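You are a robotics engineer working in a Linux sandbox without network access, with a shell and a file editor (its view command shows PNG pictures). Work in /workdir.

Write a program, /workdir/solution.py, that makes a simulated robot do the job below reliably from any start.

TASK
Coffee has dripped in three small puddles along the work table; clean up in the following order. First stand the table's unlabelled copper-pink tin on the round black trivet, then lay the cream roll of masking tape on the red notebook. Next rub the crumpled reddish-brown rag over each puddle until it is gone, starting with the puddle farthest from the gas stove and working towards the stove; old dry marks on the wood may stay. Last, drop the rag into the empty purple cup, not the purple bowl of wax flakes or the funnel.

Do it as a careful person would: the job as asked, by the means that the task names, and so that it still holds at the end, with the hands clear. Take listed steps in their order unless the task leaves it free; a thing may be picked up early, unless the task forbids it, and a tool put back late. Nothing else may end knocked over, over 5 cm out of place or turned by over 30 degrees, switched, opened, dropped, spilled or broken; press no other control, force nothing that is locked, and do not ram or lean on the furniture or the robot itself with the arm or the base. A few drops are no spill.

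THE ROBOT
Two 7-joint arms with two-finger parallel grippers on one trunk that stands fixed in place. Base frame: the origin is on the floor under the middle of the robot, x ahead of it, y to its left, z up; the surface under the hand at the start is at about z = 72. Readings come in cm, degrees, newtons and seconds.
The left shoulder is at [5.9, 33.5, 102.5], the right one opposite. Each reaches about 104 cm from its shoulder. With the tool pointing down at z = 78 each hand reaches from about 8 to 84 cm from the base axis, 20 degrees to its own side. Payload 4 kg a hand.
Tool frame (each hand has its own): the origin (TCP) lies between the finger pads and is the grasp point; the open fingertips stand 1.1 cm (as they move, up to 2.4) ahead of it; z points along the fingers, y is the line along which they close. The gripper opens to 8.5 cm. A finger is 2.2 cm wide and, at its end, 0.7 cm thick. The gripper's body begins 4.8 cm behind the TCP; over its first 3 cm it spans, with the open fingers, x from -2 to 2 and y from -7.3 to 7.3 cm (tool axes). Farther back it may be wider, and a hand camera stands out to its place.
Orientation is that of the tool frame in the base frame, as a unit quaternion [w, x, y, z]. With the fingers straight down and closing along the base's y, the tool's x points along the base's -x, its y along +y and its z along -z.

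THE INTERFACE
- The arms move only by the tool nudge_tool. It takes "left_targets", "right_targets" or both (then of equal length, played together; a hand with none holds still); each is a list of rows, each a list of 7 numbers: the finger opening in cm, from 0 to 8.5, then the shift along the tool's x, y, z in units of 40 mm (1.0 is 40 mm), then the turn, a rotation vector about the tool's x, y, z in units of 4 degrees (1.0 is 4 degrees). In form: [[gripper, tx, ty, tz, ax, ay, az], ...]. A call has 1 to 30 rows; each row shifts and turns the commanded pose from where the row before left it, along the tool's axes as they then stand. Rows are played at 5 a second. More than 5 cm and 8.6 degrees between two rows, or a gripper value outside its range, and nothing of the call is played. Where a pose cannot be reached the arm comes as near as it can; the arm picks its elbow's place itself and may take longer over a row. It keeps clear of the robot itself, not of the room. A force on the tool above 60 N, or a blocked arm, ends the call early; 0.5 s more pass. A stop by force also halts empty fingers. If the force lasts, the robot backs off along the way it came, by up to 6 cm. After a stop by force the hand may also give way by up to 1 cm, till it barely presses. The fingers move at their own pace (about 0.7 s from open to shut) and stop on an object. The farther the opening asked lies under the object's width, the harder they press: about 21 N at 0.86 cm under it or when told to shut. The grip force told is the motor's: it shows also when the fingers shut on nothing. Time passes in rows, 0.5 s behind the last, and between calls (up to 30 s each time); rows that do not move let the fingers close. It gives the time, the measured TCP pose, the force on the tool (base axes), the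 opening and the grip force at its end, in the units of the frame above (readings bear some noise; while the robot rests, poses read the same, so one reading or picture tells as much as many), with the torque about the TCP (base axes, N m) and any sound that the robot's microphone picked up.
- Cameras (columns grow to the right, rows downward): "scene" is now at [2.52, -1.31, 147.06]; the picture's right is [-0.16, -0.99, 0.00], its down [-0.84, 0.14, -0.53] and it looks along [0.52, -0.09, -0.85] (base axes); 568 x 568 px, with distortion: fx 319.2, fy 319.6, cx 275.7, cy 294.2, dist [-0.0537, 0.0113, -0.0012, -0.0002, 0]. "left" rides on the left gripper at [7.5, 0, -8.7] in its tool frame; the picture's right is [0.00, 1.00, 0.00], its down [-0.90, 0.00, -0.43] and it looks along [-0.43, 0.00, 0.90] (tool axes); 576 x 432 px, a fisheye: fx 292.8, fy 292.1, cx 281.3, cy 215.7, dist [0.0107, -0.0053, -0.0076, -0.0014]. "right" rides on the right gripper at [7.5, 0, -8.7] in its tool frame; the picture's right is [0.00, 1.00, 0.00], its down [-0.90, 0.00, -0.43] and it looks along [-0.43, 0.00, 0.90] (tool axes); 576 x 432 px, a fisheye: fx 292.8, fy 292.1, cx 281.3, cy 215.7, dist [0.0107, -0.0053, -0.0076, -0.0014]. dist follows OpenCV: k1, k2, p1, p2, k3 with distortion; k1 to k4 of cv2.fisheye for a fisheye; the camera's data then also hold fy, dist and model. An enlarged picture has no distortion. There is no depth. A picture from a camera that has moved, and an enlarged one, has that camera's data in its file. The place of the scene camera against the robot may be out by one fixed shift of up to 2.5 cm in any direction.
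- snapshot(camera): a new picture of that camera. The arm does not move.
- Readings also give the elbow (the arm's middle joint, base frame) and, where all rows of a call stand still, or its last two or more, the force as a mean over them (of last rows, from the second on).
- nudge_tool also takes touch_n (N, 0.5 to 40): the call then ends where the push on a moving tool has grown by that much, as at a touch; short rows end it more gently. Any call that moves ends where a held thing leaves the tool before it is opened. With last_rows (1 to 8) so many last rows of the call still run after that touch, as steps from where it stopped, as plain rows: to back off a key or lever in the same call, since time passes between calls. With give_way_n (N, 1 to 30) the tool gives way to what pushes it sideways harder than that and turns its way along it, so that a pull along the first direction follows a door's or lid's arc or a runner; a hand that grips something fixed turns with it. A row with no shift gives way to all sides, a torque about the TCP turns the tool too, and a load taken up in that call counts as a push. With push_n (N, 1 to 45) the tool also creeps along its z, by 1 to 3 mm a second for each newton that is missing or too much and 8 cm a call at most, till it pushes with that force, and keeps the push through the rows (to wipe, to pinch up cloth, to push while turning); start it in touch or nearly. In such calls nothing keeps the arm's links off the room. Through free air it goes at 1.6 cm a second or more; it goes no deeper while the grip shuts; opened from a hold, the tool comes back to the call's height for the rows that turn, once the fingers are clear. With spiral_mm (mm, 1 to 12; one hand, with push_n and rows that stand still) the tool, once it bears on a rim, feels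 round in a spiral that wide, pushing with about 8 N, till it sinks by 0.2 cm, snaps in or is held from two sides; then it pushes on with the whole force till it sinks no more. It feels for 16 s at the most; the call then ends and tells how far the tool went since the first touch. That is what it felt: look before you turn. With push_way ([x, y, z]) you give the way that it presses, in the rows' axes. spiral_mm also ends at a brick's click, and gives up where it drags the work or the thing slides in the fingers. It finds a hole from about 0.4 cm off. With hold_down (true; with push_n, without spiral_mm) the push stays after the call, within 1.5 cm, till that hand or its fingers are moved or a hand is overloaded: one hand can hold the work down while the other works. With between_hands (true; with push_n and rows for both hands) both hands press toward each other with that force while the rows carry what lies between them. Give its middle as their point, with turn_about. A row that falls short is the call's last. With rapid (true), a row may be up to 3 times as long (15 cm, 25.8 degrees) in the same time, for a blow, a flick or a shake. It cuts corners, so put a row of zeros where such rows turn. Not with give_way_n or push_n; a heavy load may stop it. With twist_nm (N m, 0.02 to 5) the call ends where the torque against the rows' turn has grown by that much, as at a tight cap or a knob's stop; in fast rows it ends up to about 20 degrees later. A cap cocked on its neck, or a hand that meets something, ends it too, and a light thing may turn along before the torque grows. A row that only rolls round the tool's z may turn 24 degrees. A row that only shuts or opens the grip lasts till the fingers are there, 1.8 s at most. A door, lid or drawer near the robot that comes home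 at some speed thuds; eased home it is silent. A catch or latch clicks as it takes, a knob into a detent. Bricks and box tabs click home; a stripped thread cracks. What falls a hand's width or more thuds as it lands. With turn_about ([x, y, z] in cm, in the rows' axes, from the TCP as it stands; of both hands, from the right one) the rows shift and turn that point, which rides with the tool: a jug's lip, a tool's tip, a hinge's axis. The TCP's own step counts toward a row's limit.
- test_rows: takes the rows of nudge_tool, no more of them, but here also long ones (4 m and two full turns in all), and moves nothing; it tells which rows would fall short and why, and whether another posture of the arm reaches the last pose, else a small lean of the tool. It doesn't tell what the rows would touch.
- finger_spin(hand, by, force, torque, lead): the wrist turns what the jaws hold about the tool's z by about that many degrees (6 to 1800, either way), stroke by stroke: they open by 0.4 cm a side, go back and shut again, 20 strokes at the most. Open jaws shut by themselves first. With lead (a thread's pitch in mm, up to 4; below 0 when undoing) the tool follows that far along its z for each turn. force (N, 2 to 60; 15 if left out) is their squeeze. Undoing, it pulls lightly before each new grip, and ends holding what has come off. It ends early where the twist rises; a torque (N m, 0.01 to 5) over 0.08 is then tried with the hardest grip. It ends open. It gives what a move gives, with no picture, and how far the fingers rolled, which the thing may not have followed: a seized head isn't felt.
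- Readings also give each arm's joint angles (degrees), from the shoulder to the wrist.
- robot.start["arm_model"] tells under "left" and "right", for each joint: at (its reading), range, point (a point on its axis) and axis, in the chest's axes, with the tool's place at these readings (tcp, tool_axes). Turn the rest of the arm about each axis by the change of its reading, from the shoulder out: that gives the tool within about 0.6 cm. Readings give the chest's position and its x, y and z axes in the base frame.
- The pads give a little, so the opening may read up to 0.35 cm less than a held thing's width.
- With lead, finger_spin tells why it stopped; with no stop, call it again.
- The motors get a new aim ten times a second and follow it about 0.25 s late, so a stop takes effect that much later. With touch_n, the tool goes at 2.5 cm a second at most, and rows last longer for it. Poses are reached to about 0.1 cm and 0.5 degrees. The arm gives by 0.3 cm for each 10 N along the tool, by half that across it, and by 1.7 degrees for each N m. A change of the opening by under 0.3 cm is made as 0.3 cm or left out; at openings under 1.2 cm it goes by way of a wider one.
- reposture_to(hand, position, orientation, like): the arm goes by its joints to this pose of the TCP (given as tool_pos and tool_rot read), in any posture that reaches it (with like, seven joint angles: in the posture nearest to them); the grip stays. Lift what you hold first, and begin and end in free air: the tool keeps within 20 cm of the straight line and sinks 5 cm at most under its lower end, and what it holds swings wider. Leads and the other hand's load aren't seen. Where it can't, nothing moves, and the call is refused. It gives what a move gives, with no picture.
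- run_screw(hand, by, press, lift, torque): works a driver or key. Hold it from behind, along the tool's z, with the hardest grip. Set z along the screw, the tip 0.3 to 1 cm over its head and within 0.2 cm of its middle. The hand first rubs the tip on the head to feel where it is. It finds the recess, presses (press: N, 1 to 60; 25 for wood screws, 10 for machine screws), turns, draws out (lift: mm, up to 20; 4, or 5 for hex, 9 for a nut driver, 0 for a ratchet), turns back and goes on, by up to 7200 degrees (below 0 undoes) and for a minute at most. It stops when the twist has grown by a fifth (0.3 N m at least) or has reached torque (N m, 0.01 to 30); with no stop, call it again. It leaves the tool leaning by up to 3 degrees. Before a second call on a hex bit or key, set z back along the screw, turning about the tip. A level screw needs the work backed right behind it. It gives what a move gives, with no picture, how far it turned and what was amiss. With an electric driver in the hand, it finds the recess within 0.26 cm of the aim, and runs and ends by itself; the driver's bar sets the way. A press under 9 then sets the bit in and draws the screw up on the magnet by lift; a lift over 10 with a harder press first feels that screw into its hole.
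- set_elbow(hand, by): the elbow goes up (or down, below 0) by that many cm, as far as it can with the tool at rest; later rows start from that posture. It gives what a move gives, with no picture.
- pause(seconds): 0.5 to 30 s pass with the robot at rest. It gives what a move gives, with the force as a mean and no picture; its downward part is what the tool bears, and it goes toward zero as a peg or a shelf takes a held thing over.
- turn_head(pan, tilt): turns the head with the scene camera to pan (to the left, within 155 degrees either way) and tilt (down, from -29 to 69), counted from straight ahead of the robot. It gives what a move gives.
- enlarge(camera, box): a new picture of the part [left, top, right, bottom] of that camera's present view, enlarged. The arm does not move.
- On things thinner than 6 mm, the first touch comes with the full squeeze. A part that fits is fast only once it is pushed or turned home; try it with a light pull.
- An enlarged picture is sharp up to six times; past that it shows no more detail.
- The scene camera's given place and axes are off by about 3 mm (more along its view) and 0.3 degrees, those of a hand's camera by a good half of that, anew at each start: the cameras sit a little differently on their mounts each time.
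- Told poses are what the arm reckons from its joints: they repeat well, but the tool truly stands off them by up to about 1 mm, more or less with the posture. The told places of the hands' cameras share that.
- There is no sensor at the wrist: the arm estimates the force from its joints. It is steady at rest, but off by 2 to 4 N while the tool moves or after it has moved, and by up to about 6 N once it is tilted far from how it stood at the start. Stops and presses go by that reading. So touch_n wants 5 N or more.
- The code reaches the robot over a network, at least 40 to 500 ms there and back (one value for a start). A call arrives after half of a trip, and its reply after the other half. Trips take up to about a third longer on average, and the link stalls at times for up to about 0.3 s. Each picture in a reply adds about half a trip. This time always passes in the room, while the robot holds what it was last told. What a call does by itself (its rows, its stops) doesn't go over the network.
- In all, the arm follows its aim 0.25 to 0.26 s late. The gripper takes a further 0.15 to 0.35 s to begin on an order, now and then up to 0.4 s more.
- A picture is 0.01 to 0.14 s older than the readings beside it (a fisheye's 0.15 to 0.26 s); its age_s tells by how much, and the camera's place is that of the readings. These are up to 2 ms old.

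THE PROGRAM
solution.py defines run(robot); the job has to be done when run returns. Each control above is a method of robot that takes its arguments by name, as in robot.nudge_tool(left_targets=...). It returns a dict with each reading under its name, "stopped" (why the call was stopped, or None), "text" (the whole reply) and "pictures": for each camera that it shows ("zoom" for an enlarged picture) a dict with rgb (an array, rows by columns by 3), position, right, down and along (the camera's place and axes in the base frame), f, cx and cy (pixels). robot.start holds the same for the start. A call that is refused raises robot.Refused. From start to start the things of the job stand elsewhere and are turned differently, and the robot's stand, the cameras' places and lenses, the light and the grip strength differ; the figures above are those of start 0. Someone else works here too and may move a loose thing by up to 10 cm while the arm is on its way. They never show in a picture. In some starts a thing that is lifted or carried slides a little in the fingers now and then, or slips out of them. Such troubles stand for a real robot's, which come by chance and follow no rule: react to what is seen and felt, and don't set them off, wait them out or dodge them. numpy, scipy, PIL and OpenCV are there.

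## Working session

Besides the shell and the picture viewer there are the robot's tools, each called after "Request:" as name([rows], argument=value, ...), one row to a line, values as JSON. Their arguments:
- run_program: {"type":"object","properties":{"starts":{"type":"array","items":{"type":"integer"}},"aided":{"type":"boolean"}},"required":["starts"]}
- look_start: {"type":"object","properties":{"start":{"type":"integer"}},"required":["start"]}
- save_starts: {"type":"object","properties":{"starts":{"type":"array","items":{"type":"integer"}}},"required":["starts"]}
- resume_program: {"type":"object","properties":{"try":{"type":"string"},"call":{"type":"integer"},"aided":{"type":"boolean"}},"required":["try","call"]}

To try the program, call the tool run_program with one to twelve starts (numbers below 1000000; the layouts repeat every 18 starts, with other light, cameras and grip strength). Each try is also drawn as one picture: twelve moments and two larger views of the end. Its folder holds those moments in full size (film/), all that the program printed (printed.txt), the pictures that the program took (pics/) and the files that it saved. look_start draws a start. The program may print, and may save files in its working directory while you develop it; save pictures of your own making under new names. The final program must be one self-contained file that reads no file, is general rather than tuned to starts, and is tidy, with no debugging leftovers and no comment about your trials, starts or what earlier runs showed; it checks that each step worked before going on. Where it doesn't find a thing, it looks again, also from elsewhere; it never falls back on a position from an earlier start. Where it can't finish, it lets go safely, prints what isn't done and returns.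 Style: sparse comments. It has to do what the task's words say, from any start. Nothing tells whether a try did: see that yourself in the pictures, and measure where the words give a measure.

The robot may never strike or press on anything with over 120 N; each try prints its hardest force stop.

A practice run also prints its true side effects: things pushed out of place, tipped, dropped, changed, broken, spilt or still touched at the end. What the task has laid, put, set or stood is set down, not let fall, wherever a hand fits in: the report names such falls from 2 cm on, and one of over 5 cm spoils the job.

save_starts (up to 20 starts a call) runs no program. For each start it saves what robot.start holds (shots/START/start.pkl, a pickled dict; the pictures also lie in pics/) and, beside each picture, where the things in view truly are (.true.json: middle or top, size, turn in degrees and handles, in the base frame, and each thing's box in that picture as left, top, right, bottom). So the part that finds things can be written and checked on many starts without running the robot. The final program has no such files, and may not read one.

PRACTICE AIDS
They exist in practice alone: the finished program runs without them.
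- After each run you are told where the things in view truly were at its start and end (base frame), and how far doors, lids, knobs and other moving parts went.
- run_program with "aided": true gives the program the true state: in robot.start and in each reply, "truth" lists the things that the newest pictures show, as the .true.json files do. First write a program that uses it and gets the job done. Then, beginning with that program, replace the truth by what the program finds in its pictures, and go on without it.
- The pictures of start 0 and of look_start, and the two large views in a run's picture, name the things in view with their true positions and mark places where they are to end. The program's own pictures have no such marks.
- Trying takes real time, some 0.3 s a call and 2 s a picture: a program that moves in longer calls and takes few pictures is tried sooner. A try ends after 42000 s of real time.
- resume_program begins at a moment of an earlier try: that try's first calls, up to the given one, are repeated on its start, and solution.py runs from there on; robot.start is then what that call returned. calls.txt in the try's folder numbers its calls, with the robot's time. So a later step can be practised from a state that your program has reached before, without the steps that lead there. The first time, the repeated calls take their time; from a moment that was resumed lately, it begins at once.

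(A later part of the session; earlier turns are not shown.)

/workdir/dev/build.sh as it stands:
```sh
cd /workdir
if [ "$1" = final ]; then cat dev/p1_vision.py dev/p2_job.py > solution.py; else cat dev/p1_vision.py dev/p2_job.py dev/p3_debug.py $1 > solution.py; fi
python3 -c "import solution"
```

```bash
cd /workdir && tail -n 7 runs/021_start5/detail.txt | cut -c1-200; bash dev/build.sh final; wc -l solution.py; python3 -m pyflakes solution.py 2>&1 | head; grep -n "_Spy\|truth\|open(\|INJ" solution.py; grep -n "#" solution.py; sed -n 255,345p dev/p2_job.py
```

```text
   #20 see tin [43.1 -2.6] score 0.74 true [43.6, -3.0, 75.3] err 0.63
#21 t=47.9 r [43.17, -2.55, 85.97] F[0.5, 0.5, 0.2] w=8.5 g=0.1 q=[11, 44, -47, 93, 37, 58, 19]   
#22 t=48.8 r [43.08, -2.58, 80.97] F[-0.6, -0.1, -0.2] w=8.5 g=0.0 q=[12, 47, -43, 97, 41, 51, 16]   
#23 t=52.0 r [43.11, -2.55, 76.05] F[-0.4, 0.3, 1.4] w=8.5 g=0.0 q=[15, 52, -39, 98, 44, 46, 13] {'touch_n': 6}  
#24 t=54.0 r [43.11, -2.55, 76.09] F[-0.4, 0.2, 1.5] w=6.47 g=24.5 q=[15, 52, -39, 98, 44, 46, 13]   
#25 t=54.9 r [43.15, -2.57, 79.1] F[0.1, 0.0, 0.4] w=6.47 g=24.4 q=[13, 50, -43, 97, 42, 50, 15]   
#26 t=56.6 r [37.57, -12.49, 79.2] F[1.1, 0.7, 1.3] w=5.6 g=0.9 q=[0, 44, -49, 118, 51, 42, 38]  stopped in row 6 (right hand): the held thing left the tool; the commanded pose is now the measured one
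845 solution.py
python3.13: No module named pyflakes
10:# Lengths are in cm, angles in degrees, places in the base frame.
487:    # Finding things
562:    # Handling things
600:    # The tin and the tape
672:    # The puddles
795:    # The cup
816:    # The end
    def clear_yaw(self, xy, margin=0.0):
        """A yaw at which the gripper's wide side stays off the cup and the tin."""
        def room(yaw):
            half = GRIPPER_HALF_SPAN * heading(yaw + 90)
            return min([3.5] + [distance_to_segment(self.places[name], xy - half, xy + half) - radius - margin
                                for name, radius in (("cup", CUP_RADIUS), ("tin", TIN_RADIUS))
                                if name in self.places])
        return max((0, 20, -20, 45, 70, 90, 120), key=room)

    def put_on(self, arm, name, support, offset, resting):
        """Carries the held thing, which is offset from the tool, low to its support."""
        def bring(xy):
            avoid = [(self.places[other], size, weight) for other, size, weight in
                     (("cup", CUP_RADIUS + 3, 50), ("rag", RAG_RADIUS, 4), ("tape", TAPE_RADIUS, 4))
                     if other in self.places and other != name]
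            way = route(arm.xy + offset, xy, TAPE_RADIUS, avoid)
            arm.carry([point - offset for point in way], resting + CARRY_CLEARANCE, CARRY_STEP)
        self.locate(arm, support, bring)
        arm.go(self.places[support] - offset, arm.z, 1.5)
        arm.feel_down(self.places[support] - offset, resting - 1.0, resting + 0.3)
        self.places[name] = arm.xy + offset
        arm.let_go()

    def repeat(self, arm, name, done, attempt):
        for _ in range(TRIES):
            try:
                if done():
                    return
                attempt()
            except Mishap as reason:
                print(f"Going for the {name} again, as {reason}.")
                self.places[name] = arm.xy
                arm.rest()
        if not done():
            raise Stuck(f"too many attempts with the {name} went wrong")

    # The tin and the tape

    def rests_on(self, name, support, view):
        xy = self.places[name]
        least = LIKELY if self.near(support, xy, 8) else SURE
        return self.see(support, view, least) and self.near(support, xy, 3.8)

    def tin_stands(self):
        view = self.hover(self.right, "tin", HOVER + 2)
        placed, xy = self.rests_on("tin", "trivet", view), self.places["tin"]
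        self.lid = lid_direction(view, xy, self.base_of("tin", xy))
        return placed and self.lid is None

    def grip_tin(self, xy, above, height):
        arm = self.right
        arm.go(xy, above, 2.5)
        if arm.feel_down(xy, height, height + 0.4) > height + 0.9 or gap(arm.xy, xy) > 0.8:
            raise Mishap("the fingers did not get round it")
        arm.grip(2 * TIN_RADIUS - 1.1, 2 * TIN_RADIUS - 0.5, 2 * TIN_RADIUS + 0.4)

    def set_tin_upright(self, xy, base):
        """Swings the lying tin up from its lid's side; one that lies along the arm is turned across it first."""
        arm = self.right
        arm.yaw = (self.lid + 150) % 180 - 150
        slant = TIN_SWING * round(heading(arm.yaw) @ heading(self.lid)) if abs(arm.yaw + 90) < 45 else 0
        arm.lean = -slant
        arm.go(xy, arm.z)
        self.grip_tin(xy, base + 2 * TIN_RADIUS + 3, base + TIN_RADIUS + 0.4)
        arm.go(xy, arm.z + CARRY_CLEARANCE, CARRY_STEP)
        arm.yaw, arm.lean = -90, slant
        arm.go(xy, arm.z)
        arm.feel_down(xy, base + TIN_HEIGHT / 2 - 0.5, base + TIN_RADIUS + 0.8)
        arm.let_go()
        arm.rest()

    def move_tin(self):
        arm, xy = self.right, self.places["tin"]
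        base = self.base_of("tin", xy)
        if self.lid is not None:
            return self.set_tin_upright(xy, base)
        arm.lean = arm.lean_for([[*place, TABLE + 6] for place in (xy, self.places.get("trivet", xy))], 6)
        self.grip_tin(xy, base + TIN_HEIGHT + 2.5, base + TIN_GRIP)
        self.put_on(arm, "tin", "trivet", np.zeros(2), arm.z - base + TABLE + TRIVET_HEIGHT)

    def stand_tin(self):
        self.repeat(self.right, "tin", self.tin_stands, self.move_tin)
        self.right.rest()

    def tape_lies(self):
        view = self.hover(self.left, "tape")
        self.see("cup", view, SURE)
        return self.rests_on("tape", "notebook", view)

    def move_tape(self):
        arm, middle = self.left, self.places["tape"]
```

Request:
run_program(starts=[105,106,107,108,109,110,111,112,113,114])

```text
start 105: the program ran to its end; ended at 213 s after 119 calls; force stops 0; side effects: none; picture: runs/022_start105/film.png
truly, at the start (base frame, cm): empty tin middle [38.0, -8.0, 74.7], turned -90.0 degrees; trivet top [39.5, -31.5, 73.8], turned 21.0 degrees; masking tape roll middle [38.0, 15.0, 72.9], turned -90.0 degrees; notebook middle [68.8, -4.0, 72.3], turned -76.0 degrees; rag middle [55.0, 10.1, 72.8], its own corners [[50.5, 13.7, 72.5], [51.6, 6.7, 72.0], [59.0, 6.6, 72.5], [59.1, 13.4, 72.6]], 62% lying open; plastic cup middle [53.0, 40.8, 74.8], turned -104.0 degrees; strip of masking tape middle [41.9, 16.3, 72.9], turned 108.0 degrees; tin lid middle [38.0, -8.0, 76.9], turned -90.0 degrees; crumpled tissue middle [65.5, 32.4, 72.9], its own corners [[62.8, 36.0, 72.6], [63.4, 29.7, 72.0], [68.2, 29.4, 72.0], [67.6, 34.9, 72.1]], 61% lying open; trivet middle [39.5, -31.5, 72.9], turned 21.0 degrees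; scale power button middle [75.7, 16.7, 74.4], slid to -0.0 (shut 0.0, open 0.1); scale tare button middle [76.0, 15.0, 74.4], slid to -0.0 (shut 0.0, open 0.1); lighter middle [74.4, 36.8, 72.6], turned -60.0 degrees; scale light button middle [76.2, 13.3, 74.4], slid to -0.0 (shut 0.0, open 0.1); spoon middle [64.0, -18.5, 72.9], turned 6.0 degrees; fresh tissue middle [62.9, -30.0, 72.1], its own corners [[58.1, -24.5, 72.1], [57.0, -34.4, 72.0], [67.3, -35.5, 72.0], [68.2, -25.6, 72.0]], 100% lying open
truly, at the end (base frame, cm): empty tin middle [39.2, -31.6, 76.5], turned -90.0 degrees; masking tape roll middle [68.8, -4.0, 73.6], turned -89.0 degrees; notebook middle [68.8, -4.0, 72.3], turned -75.0 degrees; rag middle [52.6, 40.9, 73.6], its own corners [[51.4, 43.1, 76.0], [50.2, 39.0, 73.1], [54.5, 37.8, 72.7], [55.5, 42.6, 74.2]], 32% lying open; plastic cup middle [53.0, 40.8, 74.8], turned -104.0 degrees; tin lid middle [39.2, -31.6, 78.7], turned -90.0 degrees; trivet middle [39.5, -31.5, 72.9], turned 21.0 degrees; strip of masking tape middle [43.0, 17.0, 72.0], turned 111.0 degrees; crumpled tissue middle [65.5, 32.4, 72.9], its own corners [[62.8, 36.0, 72.6], [63.4, 29.7, 72.0], [68.2, 29.4, 72.0], [67.6, 34.9, 72.1]], 61% lying open; fresh tissue middle [62.9, -30.0, 72.1], its own corners [[58.1, -24.5, 72.1], [57.0, -34.4, 72.0], [67.3, -35.5, 72.0], [68.2, -25.6, 72.0]], 100% lying open; tape label middle [53.0, -65.2, 72.2], turned -99.0 degrees; tape label middle [56.2, -65.2, 72.3], turned -86.0 degrees; tape label middle [59.4, -65.2, 72.2], turned -79.0 degrees; lighter middle [74.4, 36.8, 72.6], turned -60.0 degrees; tongs middle [71.5, -57.5, 73.5], turned 4.0 degrees; spoon middle [64.0, -18.5, 72.9], turned 6.0 degrees
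truly, parts that move: scale power button slides from 0 (shut) to 1 (open) mm: -0 at the start, -0 to -0 on the way, -0 at the end; scale tare button slides from 0 (shut) to 1 (open) mm: -0 at the start, -0 to -0 on the way, -0 at the end; scale light button slides from 0 (shut) to 1 (open) mm: -0 at the start, -0 to -0 on the way, -0 at the end; notebook cover turns from 0 (shut) to 178 (open) degrees: -0 at the start, -0 to -0 on the way, -0 at the end; lighter button slides from 0 (shut) to 4 (open) mm: -0 at the start, -0 to -0 on the way, -0 at the end
Done: tin on the trivet
Done: tape on the notebook
Done: puddles wiped
Done: rag in the cup
Done: last check

start 106: the program ran to its end; ended at 223 s after 123 calls; force stops 0; side effects: none; picture: runs/022_start106/film.png
truly, at the start (base frame, cm): empty tin middle [38.0, -13.0, 74.7], turned -90.0 degrees; trivet top [36.4, -52.7, 73.8], turned 102.0 degrees; masking tape roll middle [38.0, 10.0, 72.9], turned -90.0 degrees; notebook middle [68.8, -9.0, 72.3], turned -76.0 degrees; rag middle [55.0, 5.1, 72.8], its own corners [[50.5, 8.7, 72.5], [51.6, 1.7, 72.0], [59.0, 1.6, 72.5], [59.0, 8.4, 72.6]], 62% lying open; plastic cup middle [55.2, 36.1, 74.8], turned -11.0 degrees; tin lid middle [38.0, -13.0, 76.9], turned -90.0 degrees; strip of masking tape middle [41.9, 11.3, 72.9], turned 108.0 degrees; spoon middle [64.0, -23.5, 72.9], turned 6.0 degrees; fresh tissue middle [62.9, -35.0, 72.1], its own corners [[58.0, -29.5, 72.1], [57.0, -39.4, 72.0], [67.3, -40.5, 72.0], [68.2, -30.6, 72.0]], 100% lying open; notebook cover middle [68.8, -9.0, 72.6], turned to -0.0 degrees (shut 0.0, open 178.0); tin lid middle [79.5, -35.0, 76.9], turned -50.0 degrees; crumpled tissue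 middle [65.5, 27.4, 72.9], its own corners [[62.8, 31.0, 72.6], [63.4, 24.7, 72.0], [68.2, 24.4, 72.0], [67.6, 29.9, 72.1]], 61% lying open; paper tissue middle [71.5, -3.7, 72.0], its own corners [[64.3, -2.4, 72.0], [69.7, -10.8, 72.0], [78.7, -5.1, 72.0], [73.3, 3.3, 72.0]], 100% lying open
truly, at the end (base frame, cm): empty tin middle [36.4, -52.7, 76.5], turned -90.0 degrees; trivet top [36.4, -52.7, 73.8], turned 102.0 degrees; masking tape roll middle [69.2, -8.6, 73.6], turned -83.0 degrees; notebook middle [68.8, -9.0, 72.3], turned -75.0 degrees; rag middle [55.2, 36.4, 73.7], its own corners [[54.1, 39.1, 75.9], [52.5, 35.4, 72.7], [56.2, 32.7, 74.2], [57.4, 38.3, 74.9]], 33% lying open; plastic cup middle [55.2, 36.1, 74.8], turned -11.0 degrees; tin lid middle [36.4, -52.7, 78.7], turned -90.0 degrees; trivet middle [36.4, -52.7, 72.9], turned 102.0 degrees; fresh tissue middle [62.9, -35.0, 72.1], its own corners [[58.0, -29.5, 72.1], [57.0, -39.4, 72.0], [67.3, -40.5, 72.0], [68.2, -30.6, 72.0]], 100% lying open; crumpled tissue middle [65.5, 27.4, 72.9], its own corners [[62.8, 31.0, 72.6], [63.4, 24.7, 72.0], [68.2, 24.4, 72.0], [67.6, 29.9, 72.1]], 61% lying open; strip of masking tape middle [43.2, 12.6, 72.0], turned 116.0 degrees; spoon middle [64.0, -23.5, 72.9], turned 6.0 degrees; lighter middle [74.4, 31.8, 72.6], turned -60.0 degrees; tape label middle [53.0, -70.2, 72.2], turned -99.0 degrees; tin lid middle [75.5, 39.6, 72.6], turned -90.0 degrees; tin lid middle [79.5, -35.0, 76.9], turned -50.0 degrees
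truly, parts that move: notebook cover turns from 0 (shut) to 178 (open) degrees: -0 at the start, -0 to -0 on the way, -0 at the end; scale power button slides from 0 (shut) to 1 (open) mm: -0 at the start, -0 to -0 on the way, -0 at the end; scale tare button slides from 0 (shut) to 1 (open) mm: -0 at the start, -0 to -0 on the way, -0 at the end; scale light button slides from 0 (shut) to 1 (open) mm: -0 at the start, -0 to -0 on the way, -0 at the end; lighter button slides from 0 (shut) to 4 (open) mm: -0 at the start, -0 to -0 on the way, -0 at the end
Done: tin on the trivet
Done: tape on the notebook
Done: puddles wiped
Done: rag in the cup
Done: last check

start 107: the program ran to its end; ended at 222 s after 120 calls; force stops 0; side effects: none; picture: runs/022_start107/film.png
truly, at the start (base frame, cm): empty tin middle [38.0, -8.0, 74.7], turned -90.0 degrees; trivet top [39.9, -31.8, 73.8], turned -33.0 degrees; masking tape roll middle [38.0, 15.0, 72.9], turned -90.0 degrees; notebook middle [68.8, -4.0, 72.3], turned -76.0 degrees; rag middle [55.0, 10.1, 72.8], its own corners [[50.5, 13.7, 72.5], [51.6, 6.7, 72.0], [59.0, 6.6, 72.5], [59.1, 13.4, 72.6]], 62% lying open; plastic cup middle [51.6, 32.3, 74.8], turned 96.0 degrees; tin lid middle [38.0, -8.0, 76.9], turned -90.0 degrees; strip of masking tape middle [41.9, 16.3, 72.9], turned 108.0 degrees; spoon middle [64.0, -18.5, 72.9], turned 6.0 degrees; fresh tissue middle [62.9, -30.0, 72.1], its own corners [[58.1, -24.5, 72.1], [57.0, -34.4, 72.0], [67.3, -35.5, 72.0], [68.2, -25.6, 72.0]], 100% lying open; trivet middle [39.9, -31.8, 72.9], turned -33.0 degrees; crumpled tissue middle [65.5, 32.4, 72.9], its own corners [[62.8, 36.0, 72.6], [63.4, 29.7, 72.0], [68.2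, 29.4, 72.0], [67.6, 34.9, 72.1]], 61% lying open; notebook cover middle [68.8, -4.0, 72.6], turned to -0.0 degrees (shut 0.0, open 178.0); scale power button middle [75.7, 16.7, 74.4], slid to -0.0 (shut 0.0, open 0.1); scale tare button middle [76.0, 15.0, 74.4], slid to -0.0 (shut 0.0, open 0.1); paper tissue middle [71.5, 1.3, 72.0], its own corners [[64.3, 2.6, 72.0], [69.7, -5.8, 72.0], [78.7, -0.1, 72.0], [73.3, 8.3, 72.0]], 100% lying open
truly, at the end (base frame, cm): empty tin middle [39.5, -32.0, 76.5], turned -90.0 degrees; masking tape roll middle [68.4, -4.1, 73.6], turned -90.0 degrees; notebook middle [68.8, -4.0, 72.3], turned -75.0 degrees; rag middle [51.5, 32.7, 73.8], its own corners [[48.8, 34.4, 75.5], [49.2, 31.1, 72.5], [54.8, 30.1, 75.4], [53.4, 35.1, 72.5]], 29% lying open; plastic cup middle [51.6, 32.3, 74.8], turned 96.0 degrees; tin lid middle [39.5, -32.0, 78.7], turned -90.0 degrees; trivet middle [39.9, -31.8, 72.9], turned -33.0 degrees; strip of masking tape middle [42.0, 16.4, 72.9], turned 109.0 degrees; crumpled tissue middle [65.5, 32.4, 72.9], its own corners [[62.8, 36.0, 72.6], [63.4, 29.7, 72.0], [68.2, 29.4, 72.0], [67.6, 34.9, 72.1]], 61% lying open; fresh tissue middle [62.9, -30.0, 72.1], its own corners [[58.1, -24.5, 72.1], [57.0, -34.4, 72.0], [67.3, -35.5, 72.0], [68.2, -25.6, 72.0]], 100% lying open; tape label middle [53.0, -65.2, 72.2], turned -99.0 degrees; tape label middle [56.2, -65.2, 72.3], turned -86.0 degrees; tape label middle [59.4, -65.2, 72.2], turned -79.0 degrees; lighter middle [74.4, 36.8, 72.6], turned -60.0 degrees; tongs middle [71.5, -57.5, 73.5], turned 4.0 degrees; spoon middle [64.0, -18.5, 72.9], turned 6.0 degrees
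truly, parts that move: notebook cover turns from 0 (shut) to 178 (open) degrees: -0 at the start, -0 to -0 on the way, -0 at the end; scale power button slides from 0 (shut) to 1 (open) mm: -0 at the start, -0 to -0 on the way, -0 at the end; scale tare button slides from 0 (shut) to 1 (open) mm: -0 at the start, -0 to -0 on the way, -0 at the end; scale light button slides from 0 (shut) to 1 (open) mm: -0 at the start, -0 to -0 on the way, -0 at the end; lighter button slides from 0 (shut) to 4 (open) mm: -0 at the start, -0 to -0 on the way, -0 at the end
Done: tin on the trivet
Done: tape on the notebook
Done: puddles wiped
Done: rag in the cup
Done: last check

start 108: the program ran to its end; ended at 255 s after 118 calls; force stops 0; side effects: none; picture: runs/022_start108/film.png
truly, at the start (base frame, cm): empty tin middle [38.0, -3.0, 74.7], turned -90.0 degrees; trivet top [33.6, -41.2, 73.8], turned -164.0 degrees; masking tape roll middle [38.0, 20.0, 72.9], turned -90.0 degrees; notebook middle [68.8, 1.0, 72.3], turned -75.0 degrees; rag middle [55.0, 15.1, 72.8], its own corners [[50.5, 18.7, 72.5], [51.6, 11.7, 72.0], [59.0, 11.6, 72.5], [59.0, 18.4, 72.6]], 62% lying open; plastic cup middle [53.6, 30.9, 74.8], turned 169.0 degrees; tin lid middle [38.0, -3.0, 76.9], turned -90.0 degrees; crumpled tissue middle [65.5, 37.4, 72.9], its own corners [[62.8, 41.0, 72.6], [63.4, 34.7, 72.0], [68.2, 34.4, 72.0], [67.6, 39.9, 72.1]], 61% lying open; scale tare button middle [76.0, 20.0, 74.4], slid to -0.0 (shut 0.0, open 0.1); scale light button middle [76.2, 18.3, 74.4], slid to -0.0 (shut 0.0, open 0.1); fresh tissue middle [62.9, -25.0, 72.1], its own corners [[58.1, -19.5, 72.1], [57.0, -29.4, 72.0], [67.3, -30.5, 72.0], [68.2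, -20.5, 72.0]], 100% lying open; lighter middle [74.4, 41.8, 72.6], turned -60.0 degrees; spoon middle [64.0, -13.5, 72.9], turned 6.0 degrees; paper tissue middle [71.5, 6.3, 72.0], its own corners [[64.3, 7.7, 72.0], [69.7, -0.8, 72.0], [78.7, 4.9, 72.0], [73.3, 13.4, 72.0]], 100% lying open; wooden stick middle [83.4, 30.3, 76.5], turned -108.0 degrees
truly, at the end (base frame, cm): empty tin middle [33.6, -41.4, 76.5], turned -90.0 degrees; trivet top [33.6, -41.2, 73.8], turned -164.0 degrees; masking tape roll middle [68.2, 0.5, 73.6], turned -90.0 degrees; notebook middle [68.8, 1.0, 72.3], turned -75.0 degrees; rag middle [53.5, 31.0, 73.6], its own corners [[51.9, 33.7, 75.3], [50.8, 30.4, 73.2], [56.3, 28.3, 74.8], [56.3, 32.3, 72.6]], 27% lying open; plastic cup middle [53.6, 30.9, 74.8], turned 169.0 degrees; tin lid middle [33.6, -41.4, 78.7], turned -90.0 degrees; trivet middle [33.6, -41.2, 72.9], turned -164.0 degrees; strip of masking tape middle [42.9, 21.6, 72.0], turned 109.0 degrees; crumpled tissue middle [65.5, 37.4, 72.9], its own corners [[62.8, 41.0, 72.6], [63.4, 34.7, 72.0], [68.2, 34.4, 72.0], [67.6, 39.9, 72.1]], 61% lying open; tape label middle [53.0, -60.2, 72.2], turned -99.0 degrees; tape label middle [56.2, -60.2, 72.3], turned -86.0 degrees; fresh tissue middle [62.9, -25.0, 72.1], its own corners [[58.1, -19.5, 72.1], [57.0, -29.4, 72.0], [67.3, -30.5, 72.0], [68.2, -20.5, 72.0]], 100% lying open; tape label middle [59.4, -60.2, 72.2], turned -79.0 degrees; tongs middle [71.5, -52.5, 73.5], turned 4.0 degrees; lighter middle [74.4, 41.8, 72.6], turned -60.0 degrees
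truly, parts that move: scale tare button slides from 0 (shut) to 1 (open) mm: -0 at the start, -0 to -0 on the way, -0 at the end; scale light button slides from 0 (shut) to 1 (open) mm: -0 at the start, -0 to -0 on the way, -0 at the end; notebook cover turns from 0 (shut) to 178 (open) degrees: -0 at the start, -0 to -0 on the way, -0 at the end; scale power button slides from 0 (shut) to 1 (open) mm: -0 at the start, -0 to -0 on the way, -0 at the end; lighter button slides from 0 (shut) to 4 (open) mm: -0 at the start, -0 to -0 on the way, -0 at the end
Done: tin on the trivet
Done: tape on the notebook
Done: puddles wiped
Done: rag in the cup
Done: last check

start 109: the program ran to its end; ended at 202 s after 117 calls; force stops 0; side effects: none; picture: runs/022_start109/film.png
truly, at the start (base frame, cm): empty tin middle [33.0, -3.0, 74.7], turned -90.0 degrees; trivet top [32.3, -24.5, 73.8], turned -152.0 degrees; masking tape roll middle [33.0, 20.0, 72.9], turned -90.0 degrees; notebook middle [63.8, 1.0, 72.3], turned -76.0 degrees; rag middle [50.0, 15.1, 72.8], its own corners [[45.5, 18.7, 72.5], [46.6, 11.7, 72.0], [54.0, 11.6, 72.5], [54.1, 18.4, 72.6]], 62% lying open; plastic cup middle [48.7, 37.0, 74.8], turned -64.0 degrees; tin lid middle [33.0, -3.0, 76.9], turned -90.0 degrees; crumpled tissue middle [60.5, 37.4, 72.9], its own corners [[57.8, 41.0, 72.6], [58.4, 34.7, 72.0], [63.2, 34.4, 72.0], [62.6, 39.9, 72.1]], 61% lying open; spoon middle [59.0, -13.5, 72.9], turned 6.0 degrees; lighter middle [69.4, 41.8, 72.6], turned -60.0 degrees; strip of masking tape middle [36.9, 21.3, 72.9], turned 108.0 degrees; notebook cover middle [63.8, 1.0, 72.6], turned to -0.0 degrees (shut 0.0, open 178.0); trivet middle [32.3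, -24.5, 72.9], turned -152.0 degrees; fresh tissue middle [57.9, -25.0, 72.1], its own corners [[53.1, -19.5, 72.1], [52.0, -29.4, 72.0], [62.3, -30.5, 72.0], [63.2, -20.6, 72.0]], 100% lying open; tin lid middle [70.5, 49.6, 72.6], turned -90.0 degrees; wooden stick middle [78.6, 37.8, 76.5], turned -148.0 degrees
truly, at the end (base frame, cm): empty tin middle [32.3, -24.7, 76.5], turned -90.0 degrees; trivet top [32.3, -24.5, 73.8], turned -152.0 degrees; masking tape roll middle [63.5, 0.5, 73.6], turned -88.0 degrees; notebook middle [63.9, 0.9, 72.3], turned -76.0 degrees; rag middle [48.5, 37.2, 73.6], its own corners [[47.3, 39.7, 75.1], [47.0, 34.2, 73.4], [51.4, 34.9, 72.9], [50.3, 39.6, 74.2]], 30% lying open; plastic cup middle [48.7, 37.0, 74.8], turned -64.0 degrees; tin lid middle [32.3, -24.7, 78.7], turned -90.0 degrees; crumpled tissue middle [60.5, 37.4, 72.9], its own corners [[57.8, 41.0, 72.6], [58.4, 34.7, 72.0], [63.2, 34.4, 72.0], [62.6, 39.9, 72.1]], 61% lying open; strip of masking tape middle [38.0, 21.8, 72.0], turned 112.0 degrees; trivet middle [32.3, -24.5, 72.9], turned -152.0 degrees; fresh tissue middle [57.9, -25.0, 72.1], its own corners [[53.1, -19.5, 72.1], [52.0, -29.4, 72.0], [62.3, -30.5, 72.0], [63.2, -20.6, 72.0]], 100% lying open; tape label middle [48.0, -60.2, 72.2], turned -99.0 degrees; tape label middle [51.2, -60.2, 72.3], turned -86.0 degrees; tape label middle [54.4, -60.2, 72.2], turned -79.0 degrees; tongs middle [66.5, -52.5, 73.5], turned 4.0 degrees; lighter middle [69.4, 41.8, 72.6], turned -60.0 degrees
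truly, parts that move: notebook cover turns from 0 (shut) to 178 (open) degrees: -0 at the start, -0 to -0 on the way, -0 at the end; scale power button slides from 0 (shut) to 1 (open) mm: -0 at the start, -0 to -0 on the way, -0 at the end; lighter button slides from 0 (shut) to 4 (open) mm: -0 at the start, -0 to -0 on the way, -0 at the end; scale light button slides from 0 (shut) to 1 (open) mm: -0 at the start, -0 to -0 on the way, -0 at the end; scale tare button slides from 0 (shut) to 1 (open) mm: -0 at the start, -0 to -0 on the way, -0 at the end
Done: tin on the trivet
Done: tape on the notebook
Done: puddles wiped
Done: rag in the cup
Done: last check

start 110: the program ran to its end; ended at 240 s after 118 calls; force stops 0; side effects: none; picture: runs/022_start110/film.png
truly, at the start (base frame, cm): empty tin middle [38.0, -8.0, 74.7], turned -90.0 degrees; trivet top [44.1, -49.3, 73.8], turned 59.0 degrees; masking tape roll middle [38.0, 16.0, 72.9], turned 147.0 degrees; notebook middle [68.8, -4.0, 72.3], turned -76.0 degrees; rag middle [55.0, 10.1, 72.8], its own corners [[50.5, 13.7, 72.5], [51.6, 6.7, 72.0], [59.0, 6.6, 72.5], [59.1, 13.4, 72.6]], 62% lying open; plastic cup middle [53.7, 22.5, 74.8], turned -45.0 degrees; tin lid middle [38.0, -8.0, 76.9], turned -90.0 degrees; strip of masking tape middle [36.9, 12.0, 72.9], turned -15.0 degrees; spoon middle [64.0, -18.5, 72.9], turned 6.0 degrees; fresh tissue middle [62.9, -30.0, 72.1], its own corners [[58.1, -24.5, 72.1], [57.0, -34.4, 72.0], [67.3, -35.5, 72.0], [68.2, -25.6, 72.0]], 100% lying open; notebook cover middle [68.8, -4.0, 72.6], turned to -0.0 degrees (shut 0.0, open 178.0); tin lid middle [79.5, -30.0, 76.9], turned -50.0 degrees; empty tin middle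 [79.5, -30.0, 74.7], turned -50.0 degrees; tin lid middle [84.5, -21.5, 76.9], turned -90.0 degrees; crumpled tissue middle [65.5, 32.4, 72.9], its own corners [[62.8, 36.0, 72.6], [63.4, 29.7, 72.0], [68.2, 29.4, 72.0], [67.6, 34.9, 72.1]], 61% lying open; paper tissue middle [71.5, 1.3, 72.0], its own corners [[64.3, 2.6, 72.0], [69.7, -5.8, 72.0], [78.7, -0.1, 72.0], [73.3, 8.3, 72.0]], 100% lying open
truly, at the end (base frame, cm): empty tin middle [44.1, -49.4, 76.5], turned -90.0 degrees; trivet top [44.1, -49.3, 73.8], turned 59.0 degrees; masking tape roll middle [68.7, -3.8, 73.6], turned 149.0 degrees; notebook middle [68.8, -4.0, 72.3], turned -76.0 degrees; rag middle [53.5, 22.5, 73.6], its own corners [[55.6, 25.5, 73.3], [50.5, 23.2, 73.6], [50.5, 21.6, 73.3], [55.6, 20.5, 72.4]], 26% lying open; plastic cup middle [53.7, 22.5, 74.8], turned -45.0 degrees; tin lid middle [44.1, -49.4, 78.7], turned -90.0 degrees; trivet middle [44.1, -49.3, 72.9], turned 59.0 degrees; crumpled tissue middle [65.5, 32.4, 72.9], its own corners [[62.8, 36.0, 72.6], [63.4, 29.7, 72.0], [68.2, 29.4, 72.0], [67.6, 34.9, 72.1]], 61% lying open; fresh tissue middle [62.9, -30.0, 72.1], its own corners [[58.1, -24.5, 72.1], [57.0, -34.4, 72.0], [67.3, -35.5, 72.0], [68.2, -25.6, 72.0]], 100% lying open; tape label middle [53.0, -65.2, 72.2], turned -99.0 degrees; tape label middle [56.2, -65.2, 72.3], turned -86.0 degrees; tape label middle [59.4, -65.2, 72.2], turned -79.0 degrees; lighter middle [74.4, 36.8, 72.6], turned -60.0 degrees; tongs middle [71.5, -57.5, 73.5], turned 4.0 degrees; spoon middle [64.0, -18.5, 72.9], turned 6.0 degrees
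truly, parts that move: notebook cover turns from 0 (shut) to 178 (open) degrees: -0 at the start, -0 to -0 on the way, -0 at the end; scale power button slides from 0 (shut) to 1 (open) mm: -0 at the start, -0 to -0 on the way, -0 at the end; scale tare button slides from 0 (shut) to 1 (open) mm: -0 at the start, -0 to -0 on the way, -0 at the end; scale light button slides from 0 (shut) to 1 (open) mm: -0 at the start, -0 to -0 on the way, -0 at the end
Done: tin on the trivet
Done: tape on the notebook
Done: puddles wiped
Done: rag in the cup
Done: last check

start 111: the program ran to its end; ended at 199 s after 117 calls; force stops 0; side effects: none; picture: runs/022_start111/film.png
truly, at the start (base frame, cm): empty tin middle [33.0, -13.0, 74.7], turned -90.0 degrees; trivet top [32.2, -39.4, 73.8], turned -119.0 degrees; masking tape roll middle [33.0, 10.0, 72.9], turned -90.0 degrees; notebook middle [63.8, -9.0, 72.3], turned -75.0 degrees; rag middle [50.0, 5.1, 72.8], its own corners [[45.5, 8.7, 72.5], [46.6, 1.7, 72.0], [54.0, 1.6, 72.5], [54.0, 8.4, 72.6]], 62% lying open; plastic cup middle [48.6, 34.0, 74.8], turned 168.0 degrees; crumpled tissue middle [60.5, 27.4, 72.9], its own corners [[57.8, 31.0, 72.6], [58.4, 24.7, 72.0], [63.2, 24.4, 72.0], [62.6, 29.9, 72.1]], 61% lying open; strip of masking tape middle [36.9, 11.3, 72.9], turned 108.0 degrees; scale power button middle [70.7, 11.7, 74.4], slid to -0.0 (shut 0.0, open 0.1); scale tare button middle [71.0, 10.0, 74.4], slid to -0.0 (shut 0.0, open 0.1); scale light button middle [71.2, 8.3, 74.4], slid to -0.0 (shut 0.0, open 0.1); tin lid middle [33.0, -13.0, 76.9], turned -90.0 degrees; spoon middle [59.0, -23.5, 72.9], turned 6.0 degrees; wooden stick middle [78.4, 20.3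, 76.5], turned -108.0 degrees; kitchen scale middle [76.9, 13.9, 74.1], turned -83.0 degrees; lighter middle [69.4, 31.8, 72.6], turned -60.0 degrees
truly, at the end (base frame, cm): empty tin middle [32.0, -39.5, 76.5], turned -90.0 degrees; trivet top [32.2, -39.4, 73.8], turned -119.0 degrees; masking tape roll middle [63.8, -8.7, 73.6], turned -86.0 degrees; notebook middle [63.8, -8.9, 72.3], turned -75.0 degrees; rag middle [48.5, 34.6, 73.9], its own corners [[46.9, 37.2, 75.2], [45.7, 34.3, 73.0], [52.0, 32.6, 74.4], [50.8, 36.5, 75.8]], 30% lying open; plastic cup middle [48.6, 34.0, 74.8], turned 168.0 degrees; tin lid middle [32.0, -39.5, 78.7], turned -90.0 degrees; trivet middle [32.2, -39.4, 72.9], turned -119.0 degrees; fresh tissue middle [57.9, -35.0, 72.1], its own corners [[53.1, -29.5, 72.1], [52.0, -39.4, 72.0], [62.3, -40.5, 72.0], [63.2, -30.5, 72.0]], 100% lying open; crumpled tissue middle [60.5, 27.4, 72.9], its own corners [[57.8, 31.0, 72.6], [58.4, 24.7, 72.0], [63.2, 24.4, 72.0], [62.6, 29.9, 72.1]], 61% lying open; spoon middle [59.0, -23.5, 72.9], turned 6.0 degrees; strip of masking tape middle [38.0, 12.3, 72.0], turned 112.0 degrees; lighter middle [69.4, 31.8, 72.6], turned -60.0 degrees; tin lid middle [74.5, -35.0, 76.9], turned -50.0 degrees; tin lid middle [70.4, 39.6, 72.6], turned -90.0 degrees; probe thermometer middle [75.1, 48.0, 72.8], turned 22.0 degrees
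truly, parts that move: scale power button slides from 0 (shut) to 1 (open) mm: -0 at the start, -0 to -0 on the way, -0 at the end; scale tare button slides from 0 (shut) to 1 (open) mm: -0 at the start, -0 to -0 on the way, -0 at the end; scale light button slides from 0 (shut) to 1 (open) mm: -0 at the start, -0 to -0 on the way, -0 at the end; notebook cover turns from 0 (shut) to 178 (open) degrees: -0 at the start, -0 to -0 on the way, -0 at the end; lighter button slides from 0 (shut) to 4 (open) mm: -0 at the start, -0 to -0 on the way, -0 at the end
Done: tin on the trivet
Done: tape on the notebook
Done: puddles wiped
Done: rag in the cup
Done: last check

start 112: the program ran to its end; ended at 223 s after 122 calls; force stops 0; side effects: none; picture: runs/022_start112/film.png
truly, at the start (base frame, cm): empty tin middle [38.0, -13.0, 74.7], turned -90.0 degrees; trivet top [40.2, -36.4, 73.8], turned -133.0 degrees; masking tape roll middle [38.0, 10.0, 72.9], turned -90.0 degrees; notebook middle [68.8, -9.0, 72.3], turned -76.0 degrees; rag middle [55.0, 5.1, 72.8], its own corners [[50.5, 8.7, 72.5], [51.6, 1.7, 72.0], [59.0, 1.6, 72.5], [59.0, 8.4, 72.6]], 62% lying open; plastic cup middle [56.6, 40.2, 74.8], turned 56.0 degrees; tin lid middle [38.0, -13.0, 76.9], turned -90.0 degrees; trivet middle [40.2, -36.4, 72.9], turned -133.0 degrees; fresh tissue middle [62.9, -35.0, 72.1], its own corners [[58.0, -29.5, 72.1], [57.0, -39.4, 72.0], [67.3, -40.5, 72.0], [68.2, -30.6, 72.0]], 100% lying open; spoon middle [64.0, -23.5, 72.9], turned 6.0 degrees; strip of masking tape middle [41.9, 11.3, 72.9], turned 108.0 degrees; notebook cover middle [68.8, -9.0, 72.6], turned to -0.0 degrees (shut 0.0, open 178.0); tin lid middle [79.5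, -35.0, 76.9], turned -50.0 degrees; empty tin middle [79.5, -35.0, 74.7], turned -50.0 degrees; crumpled tissue middle [65.5, 27.4, 72.9], its own corners [[62.8, 31.0, 72.6], [63.4, 24.7, 72.0], [68.2, 24.4, 72.0], [67.6, 29.9, 72.1]], 61% lying open; paper tissue middle [71.5, -3.7, 72.0], its own corners [[64.3, -2.4, 72.0], [69.7, -10.8, 72.0], [78.7, -5.1, 72.0], [73.3, 3.3, 72.0]], 100% lying open
truly, at the end (base frame, cm): empty tin middle [40.1, -36.5, 76.5], turned -90.0 degrees; masking tape roll middle [69.3, -8.8, 73.6], turned -81.0 degrees; notebook middle [68.9, -9.0, 72.3], turned -76.0 degrees; rag middle [56.5, 40.4, 73.7], its own corners [[55.3, 43.1, 75.6], [54.3, 37.8, 73.6], [57.7, 36.8, 74.2], [58.9, 42.1, 75.0]], 31% lying open; plastic cup middle [56.6, 40.2, 74.8], turned 56.0 degrees; tin lid middle [40.1, -36.5, 78.7], turned -90.0 degrees; trivet middle [40.2, -36.4, 72.9], turned -133.0 degrees; fresh tissue middle [62.9, -35.0, 72.1], its own corners [[58.0, -29.5, 72.1], [57.0, -39.4, 72.0], [67.3, -40.5, 72.0], [68.2, -30.6, 72.0]], 100% lying open; crumpled tissue middle [65.5, 27.4, 72.9], its own corners [[62.8, 31.0, 72.6], [63.4, 24.7, 72.0], [68.2, 24.4, 72.0], [67.6, 29.9, 72.1]], 61% lying open; strip of masking tape middle [43.1, 12.5, 72.0], turned 118.0 degrees; spoon middle [64.0, -23.5, 72.9], turned 6.0 degrees; lighter middle [74.4, 31.8, 72.6], turned -60.0 degrees; tape label middle [53.0, -70.2, 72.2], turned -99.0 degrees; tin lid middle [75.5, 39.6, 72.6], turned -90.0 degrees; tin lid middle [79.5, -35.0, 76.9], turned -50.0 degrees; probe thermometer middle [80.1, 48.0, 72.8], turned 22.0 degrees
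truly, parts that move: notebook cover turns from 0 (shut) to 178 (open) degrees: -0 at the start, -0 to -0 on the way, -0 at the end; lighter button slides from 0 (shut) to 4 (open) mm: -0 at the start, -0 to -0 on the way, -0 at the end; scale light button slides from 0 (shut) to 1 (open) mm: -0 at the start, -0 to -0 on the way, -0 at the end; scale tare button slides from 0 (shut) to 1 (open) mm: -0 at the start, -0 to -0 on the way, -0 at the end; scale power button slides from 0 (shut) to 1 (open) mm: -0 at the start, -0 to -0 on the way, -0 at the end
Done: tin on the trivet
Done: tape on the notebook
Done: puddles wiped
Done: rag in the cup
Done: last check

start 113: the program ran to its end; ended at 207 s after 121 calls; force stops 0; side effects: none; picture: runs/022_start113/film.png
truly, at the start (base frame, cm): empty tin middle [43.0, -3.0, 74.7], turned -90.0 degrees; trivet top [43.3, -25.1, 73.8], turned -101.0 degrees; masking tape roll middle [43.0, 20.0, 72.9], turned -90.0 degrees; notebook middle [73.8, 1.0, 72.3], turned -76.0 degrees; rag middle [60.0, 15.1, 72.8], its own corners [[55.5, 18.7, 72.5], [56.6, 11.7, 72.0], [64.0, 11.6, 72.5], [64.1, 18.4, 72.6]], 62% lying open; plastic cup middle [58.5, 30.9, 74.8], turned 66.0 degrees; strip of masking tape middle [46.9, 21.3, 72.9], turned 108.0 degrees; tin lid middle [43.0, -3.0, 76.9], turned -90.0 degrees; trivet middle [43.3, -25.1, 72.9], turned -101.0 degrees; fresh tissue middle [67.9, -25.0, 72.1], its own corners [[63.1, -19.5, 72.1], [62.0, -29.4, 72.0], [72.3, -30.5, 72.0], [73.2, -20.6, 72.0]], 100% lying open; spoon middle [69.0, -13.5, 72.9], turned 6.0 degrees; crumpled tissue middle [70.5, 37.4, 72.9], its own corners [[67.8, 41.0, 72.6], [68.4, 34.7, 72.0], [73.2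, 34.4, 72.0], [72.6, 39.9, 72.1]], 61% lying open; notebook cover middle [73.8, 1.0, 72.6], turned to -0.0 degrees (shut 0.0, open 178.0); scale power button middle [80.7, 21.6, 74.4], slid to -0.0 (shut 0.0, open 0.1); scale tare button middle [81.0, 20.0, 74.4], slid to -0.0 (shut 0.0, open 0.1); scale light button middle [81.2, 18.3, 74.4], slid to -0.0 (shut 0.0, open 0.1)
truly, at the end (base frame, cm): empty tin middle [43.1, -25.2, 76.5], turned -90.0 degrees; masking tape roll middle [74.0, 1.1, 73.6], turned -85.0 degrees; notebook middle [73.9, 1.0, 72.3], turned -76.0 degrees; rag middle [58.4, 30.7, 73.5], its own corners [[56.5, 33.3, 73.5], [55.9, 28.4, 73.9], [61.6, 28.6, 75.8], [61.3, 32.2, 72.5]], 29% lying open; plastic cup middle [58.5, 30.9, 74.8], turned 66.0 degrees; tin lid middle [43.1, -25.2, 78.7], turned -90.0 degrees; trivet middle [43.3, -25.1, 72.9], turned -101.0 degrees; strip of masking tape middle [48.0, 22.0, 72.0], turned 113.0 degrees; tape label middle [58.0, -60.2, 72.2], turned -99.0 degrees; crumpled tissue middle [70.5, 37.4, 72.9], its own corners [[67.8, 41.0, 72.6], [68.4, 34.7, 72.0], [73.2, 34.4, 72.0], [72.6, 39.9, 72.1]], 61% lying open; tape label middle [61.2, -60.2, 72.3], turned -86.0 degrees; fresh tissue middle [67.9, -25.0, 72.1], its own corners [[63.1, -19.5, 72.1], [62.0, -29.4, 72.0], [72.3, -30.5, 72.0], [73.2, -20.6, 72.0]], 100% lying open; tape label middle [64.4, -60.2, 72.2], turned -79.0 degrees; tongs middle [76.5, -52.5, 73.5], turned 4.0 degrees; lighter middle [79.4, 41.8, 72.6], turned -60.0 degrees
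truly, parts that move: notebook cover turns from 0 (shut) to 178 (open) degrees: -0 at the start, -0 to -0 on the way, -0 at the end; scale power button slides from 0 (shut) to 1 (open) mm: -0 at the start, -0 to -0 on the way, -0 at the end; scale tare button slides from 0 (shut) to 1 (open) mm: -0 at the start, -0 to -0 on the way, -0 at the end; scale light button slides from 0 (shut) to 1 (open) mm: -0 at the start, -0 to -0 on the way, -0 at the end; lighter button slides from 0 (shut) to 4 (open) mm: -0 at the start, -0 to -0 on the way, -0 at the end
Done: tin on the trivet
Done: tape on the notebook
Done: puddles wiped
Done: rag in the cup
Done: last check

start 114: the program ran to its end; ended at 190 s after 117 calls; force stops 0; side effects: none; picture: runs/022_start114/film.png
truly, at the start (base frame, cm): empty tin middle [38.0, -13.0, 74.7], turned -90.0 degrees; trivet top [39.7, -39.6, 73.8], turned -156.0 degrees; masking tape roll middle [38.0, 10.0, 72.9], turned -90.0 degrees; notebook middle [68.8, -9.0, 72.3], turned -76.0 degrees; rag middle [55.0, 5.1, 72.8], its own corners [[50.5, 8.7, 72.5], [51.6, 1.7, 72.0], [59.0, 1.6, 72.5], [59.0, 8.4, 72.6]], 62% lying open; plastic cup middle [54.5, 29.2, 74.8], turned -39.0 degrees; strip of masking tape middle [41.9, 11.3, 72.9], turned 108.0 degrees; tin lid middle [38.0, -13.0, 76.9], turned -90.0 degrees; trivet middle [39.7, -39.6, 72.9], turned -156.0 degrees; fresh tissue middle [62.9, -35.0, 72.1], its own corners [[58.0, -29.5, 72.1], [57.0, -39.4, 72.0], [67.3, -40.5, 72.0], [68.2, -30.6, 72.0]], 100% lying open; spoon middle [64.0, -23.5, 72.9], turned 6.0 degrees; crumpled tissue middle [65.5, 27.4, 72.9], its own corners [[62.8, 31.0, 72.6], [63.4, 24.7, 72.0], [68.2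, 24.4, 72.0], [67.6, 29.9, 72.1]], 61% lying open; notebook cover middle [68.8, -9.0, 72.6], turned to -0.0 degrees (shut 0.0, open 178.0); tin lid middle [79.5, -35.0, 76.9], turned -50.0 degrees
truly, at the end (base frame, cm): empty tin middle [39.5, -39.6, 76.5], turned -90.0 degrees; masking tape roll middle [69.0, -8.9, 73.6], turned -86.0 degrees; notebook middle [68.8, -9.0, 72.3], turned -76.0 degrees; rag middle [54.4, 29.5, 73.6], its own corners [[53.1, 32.3, 75.7], [52.3, 27.0, 73.3], [55.7, 25.8, 73.9], [56.5, 31.3, 74.4]], 32% lying open; plastic cup middle [54.5, 29.2, 74.8], turned -39.0 degrees; tin lid middle [39.5, -39.6, 78.7], turned -90.0 degrees; trivet middle [39.7, -39.6, 72.9], turned -156.0 degrees; fresh tissue middle [62.9, -35.0, 72.1], its own corners [[58.0, -29.5, 72.1], [57.0, -39.4, 72.0], [67.3, -40.5, 72.0], [68.2, -30.6, 72.0]], 100% lying open; crumpled tissue middle [65.5, 27.4, 72.9], its own corners [[62.8, 31.0, 72.6], [63.4, 24.7, 72.0], [68.2, 24.4, 72.0], [67.6, 29.9, 72.1]], 61% lying open; strip of masking tape middle [43.0, 12.1, 72.0], turned 113.0 degrees; spoon middle [64.0, -23.5, 72.9], turned 6.0 degrees; lighter middle [74.4, 31.8, 72.6], turned -60.0 degrees; tape label middle [53.0, -70.2, 72.2], turned -99.0 degrees; tin lid middle [75.5, 39.6, 72.6], turned -90.0 degrees; tin lid middle [79.5, -35.0, 76.9], turned -50.0 degrees; probe thermometer middle [80.1, 48.0, 72.8], turned 22.0 degrees
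truly, parts that move: notebook cover turns from 0 (shut) to 178 (open) degrees: -0 at the start, -0 to -0 on the way, -0 at the end; scale power button slides from 0 (shut) to 1 (open) mm: -0 at the start, -0 to -0 on the way, -0 at the end; scale light button slides from 0 (shut) to 1 (open) mm: -0 at the start, -0 to -0 on the way, -0 at the end; scale tare button slides from 0 (shut) to 1 (open) mm: -0 at the start, -0 to -0 on the way, -0 at the end; lighter button slides from 0 (shut) to 4 (open) mm: -0 at the start, -0 to -0 on the way, -0 at the end
Done: tin on the trivet
Done: tape on the notebook
Done: puddles wiped
Done: rag in the cup
Done: last check
```

```bash
cd /workdir && cp solution.py dev/final_a.py && python3 dev/pud.py runs/022_start1*
```

```text
(no output)
```

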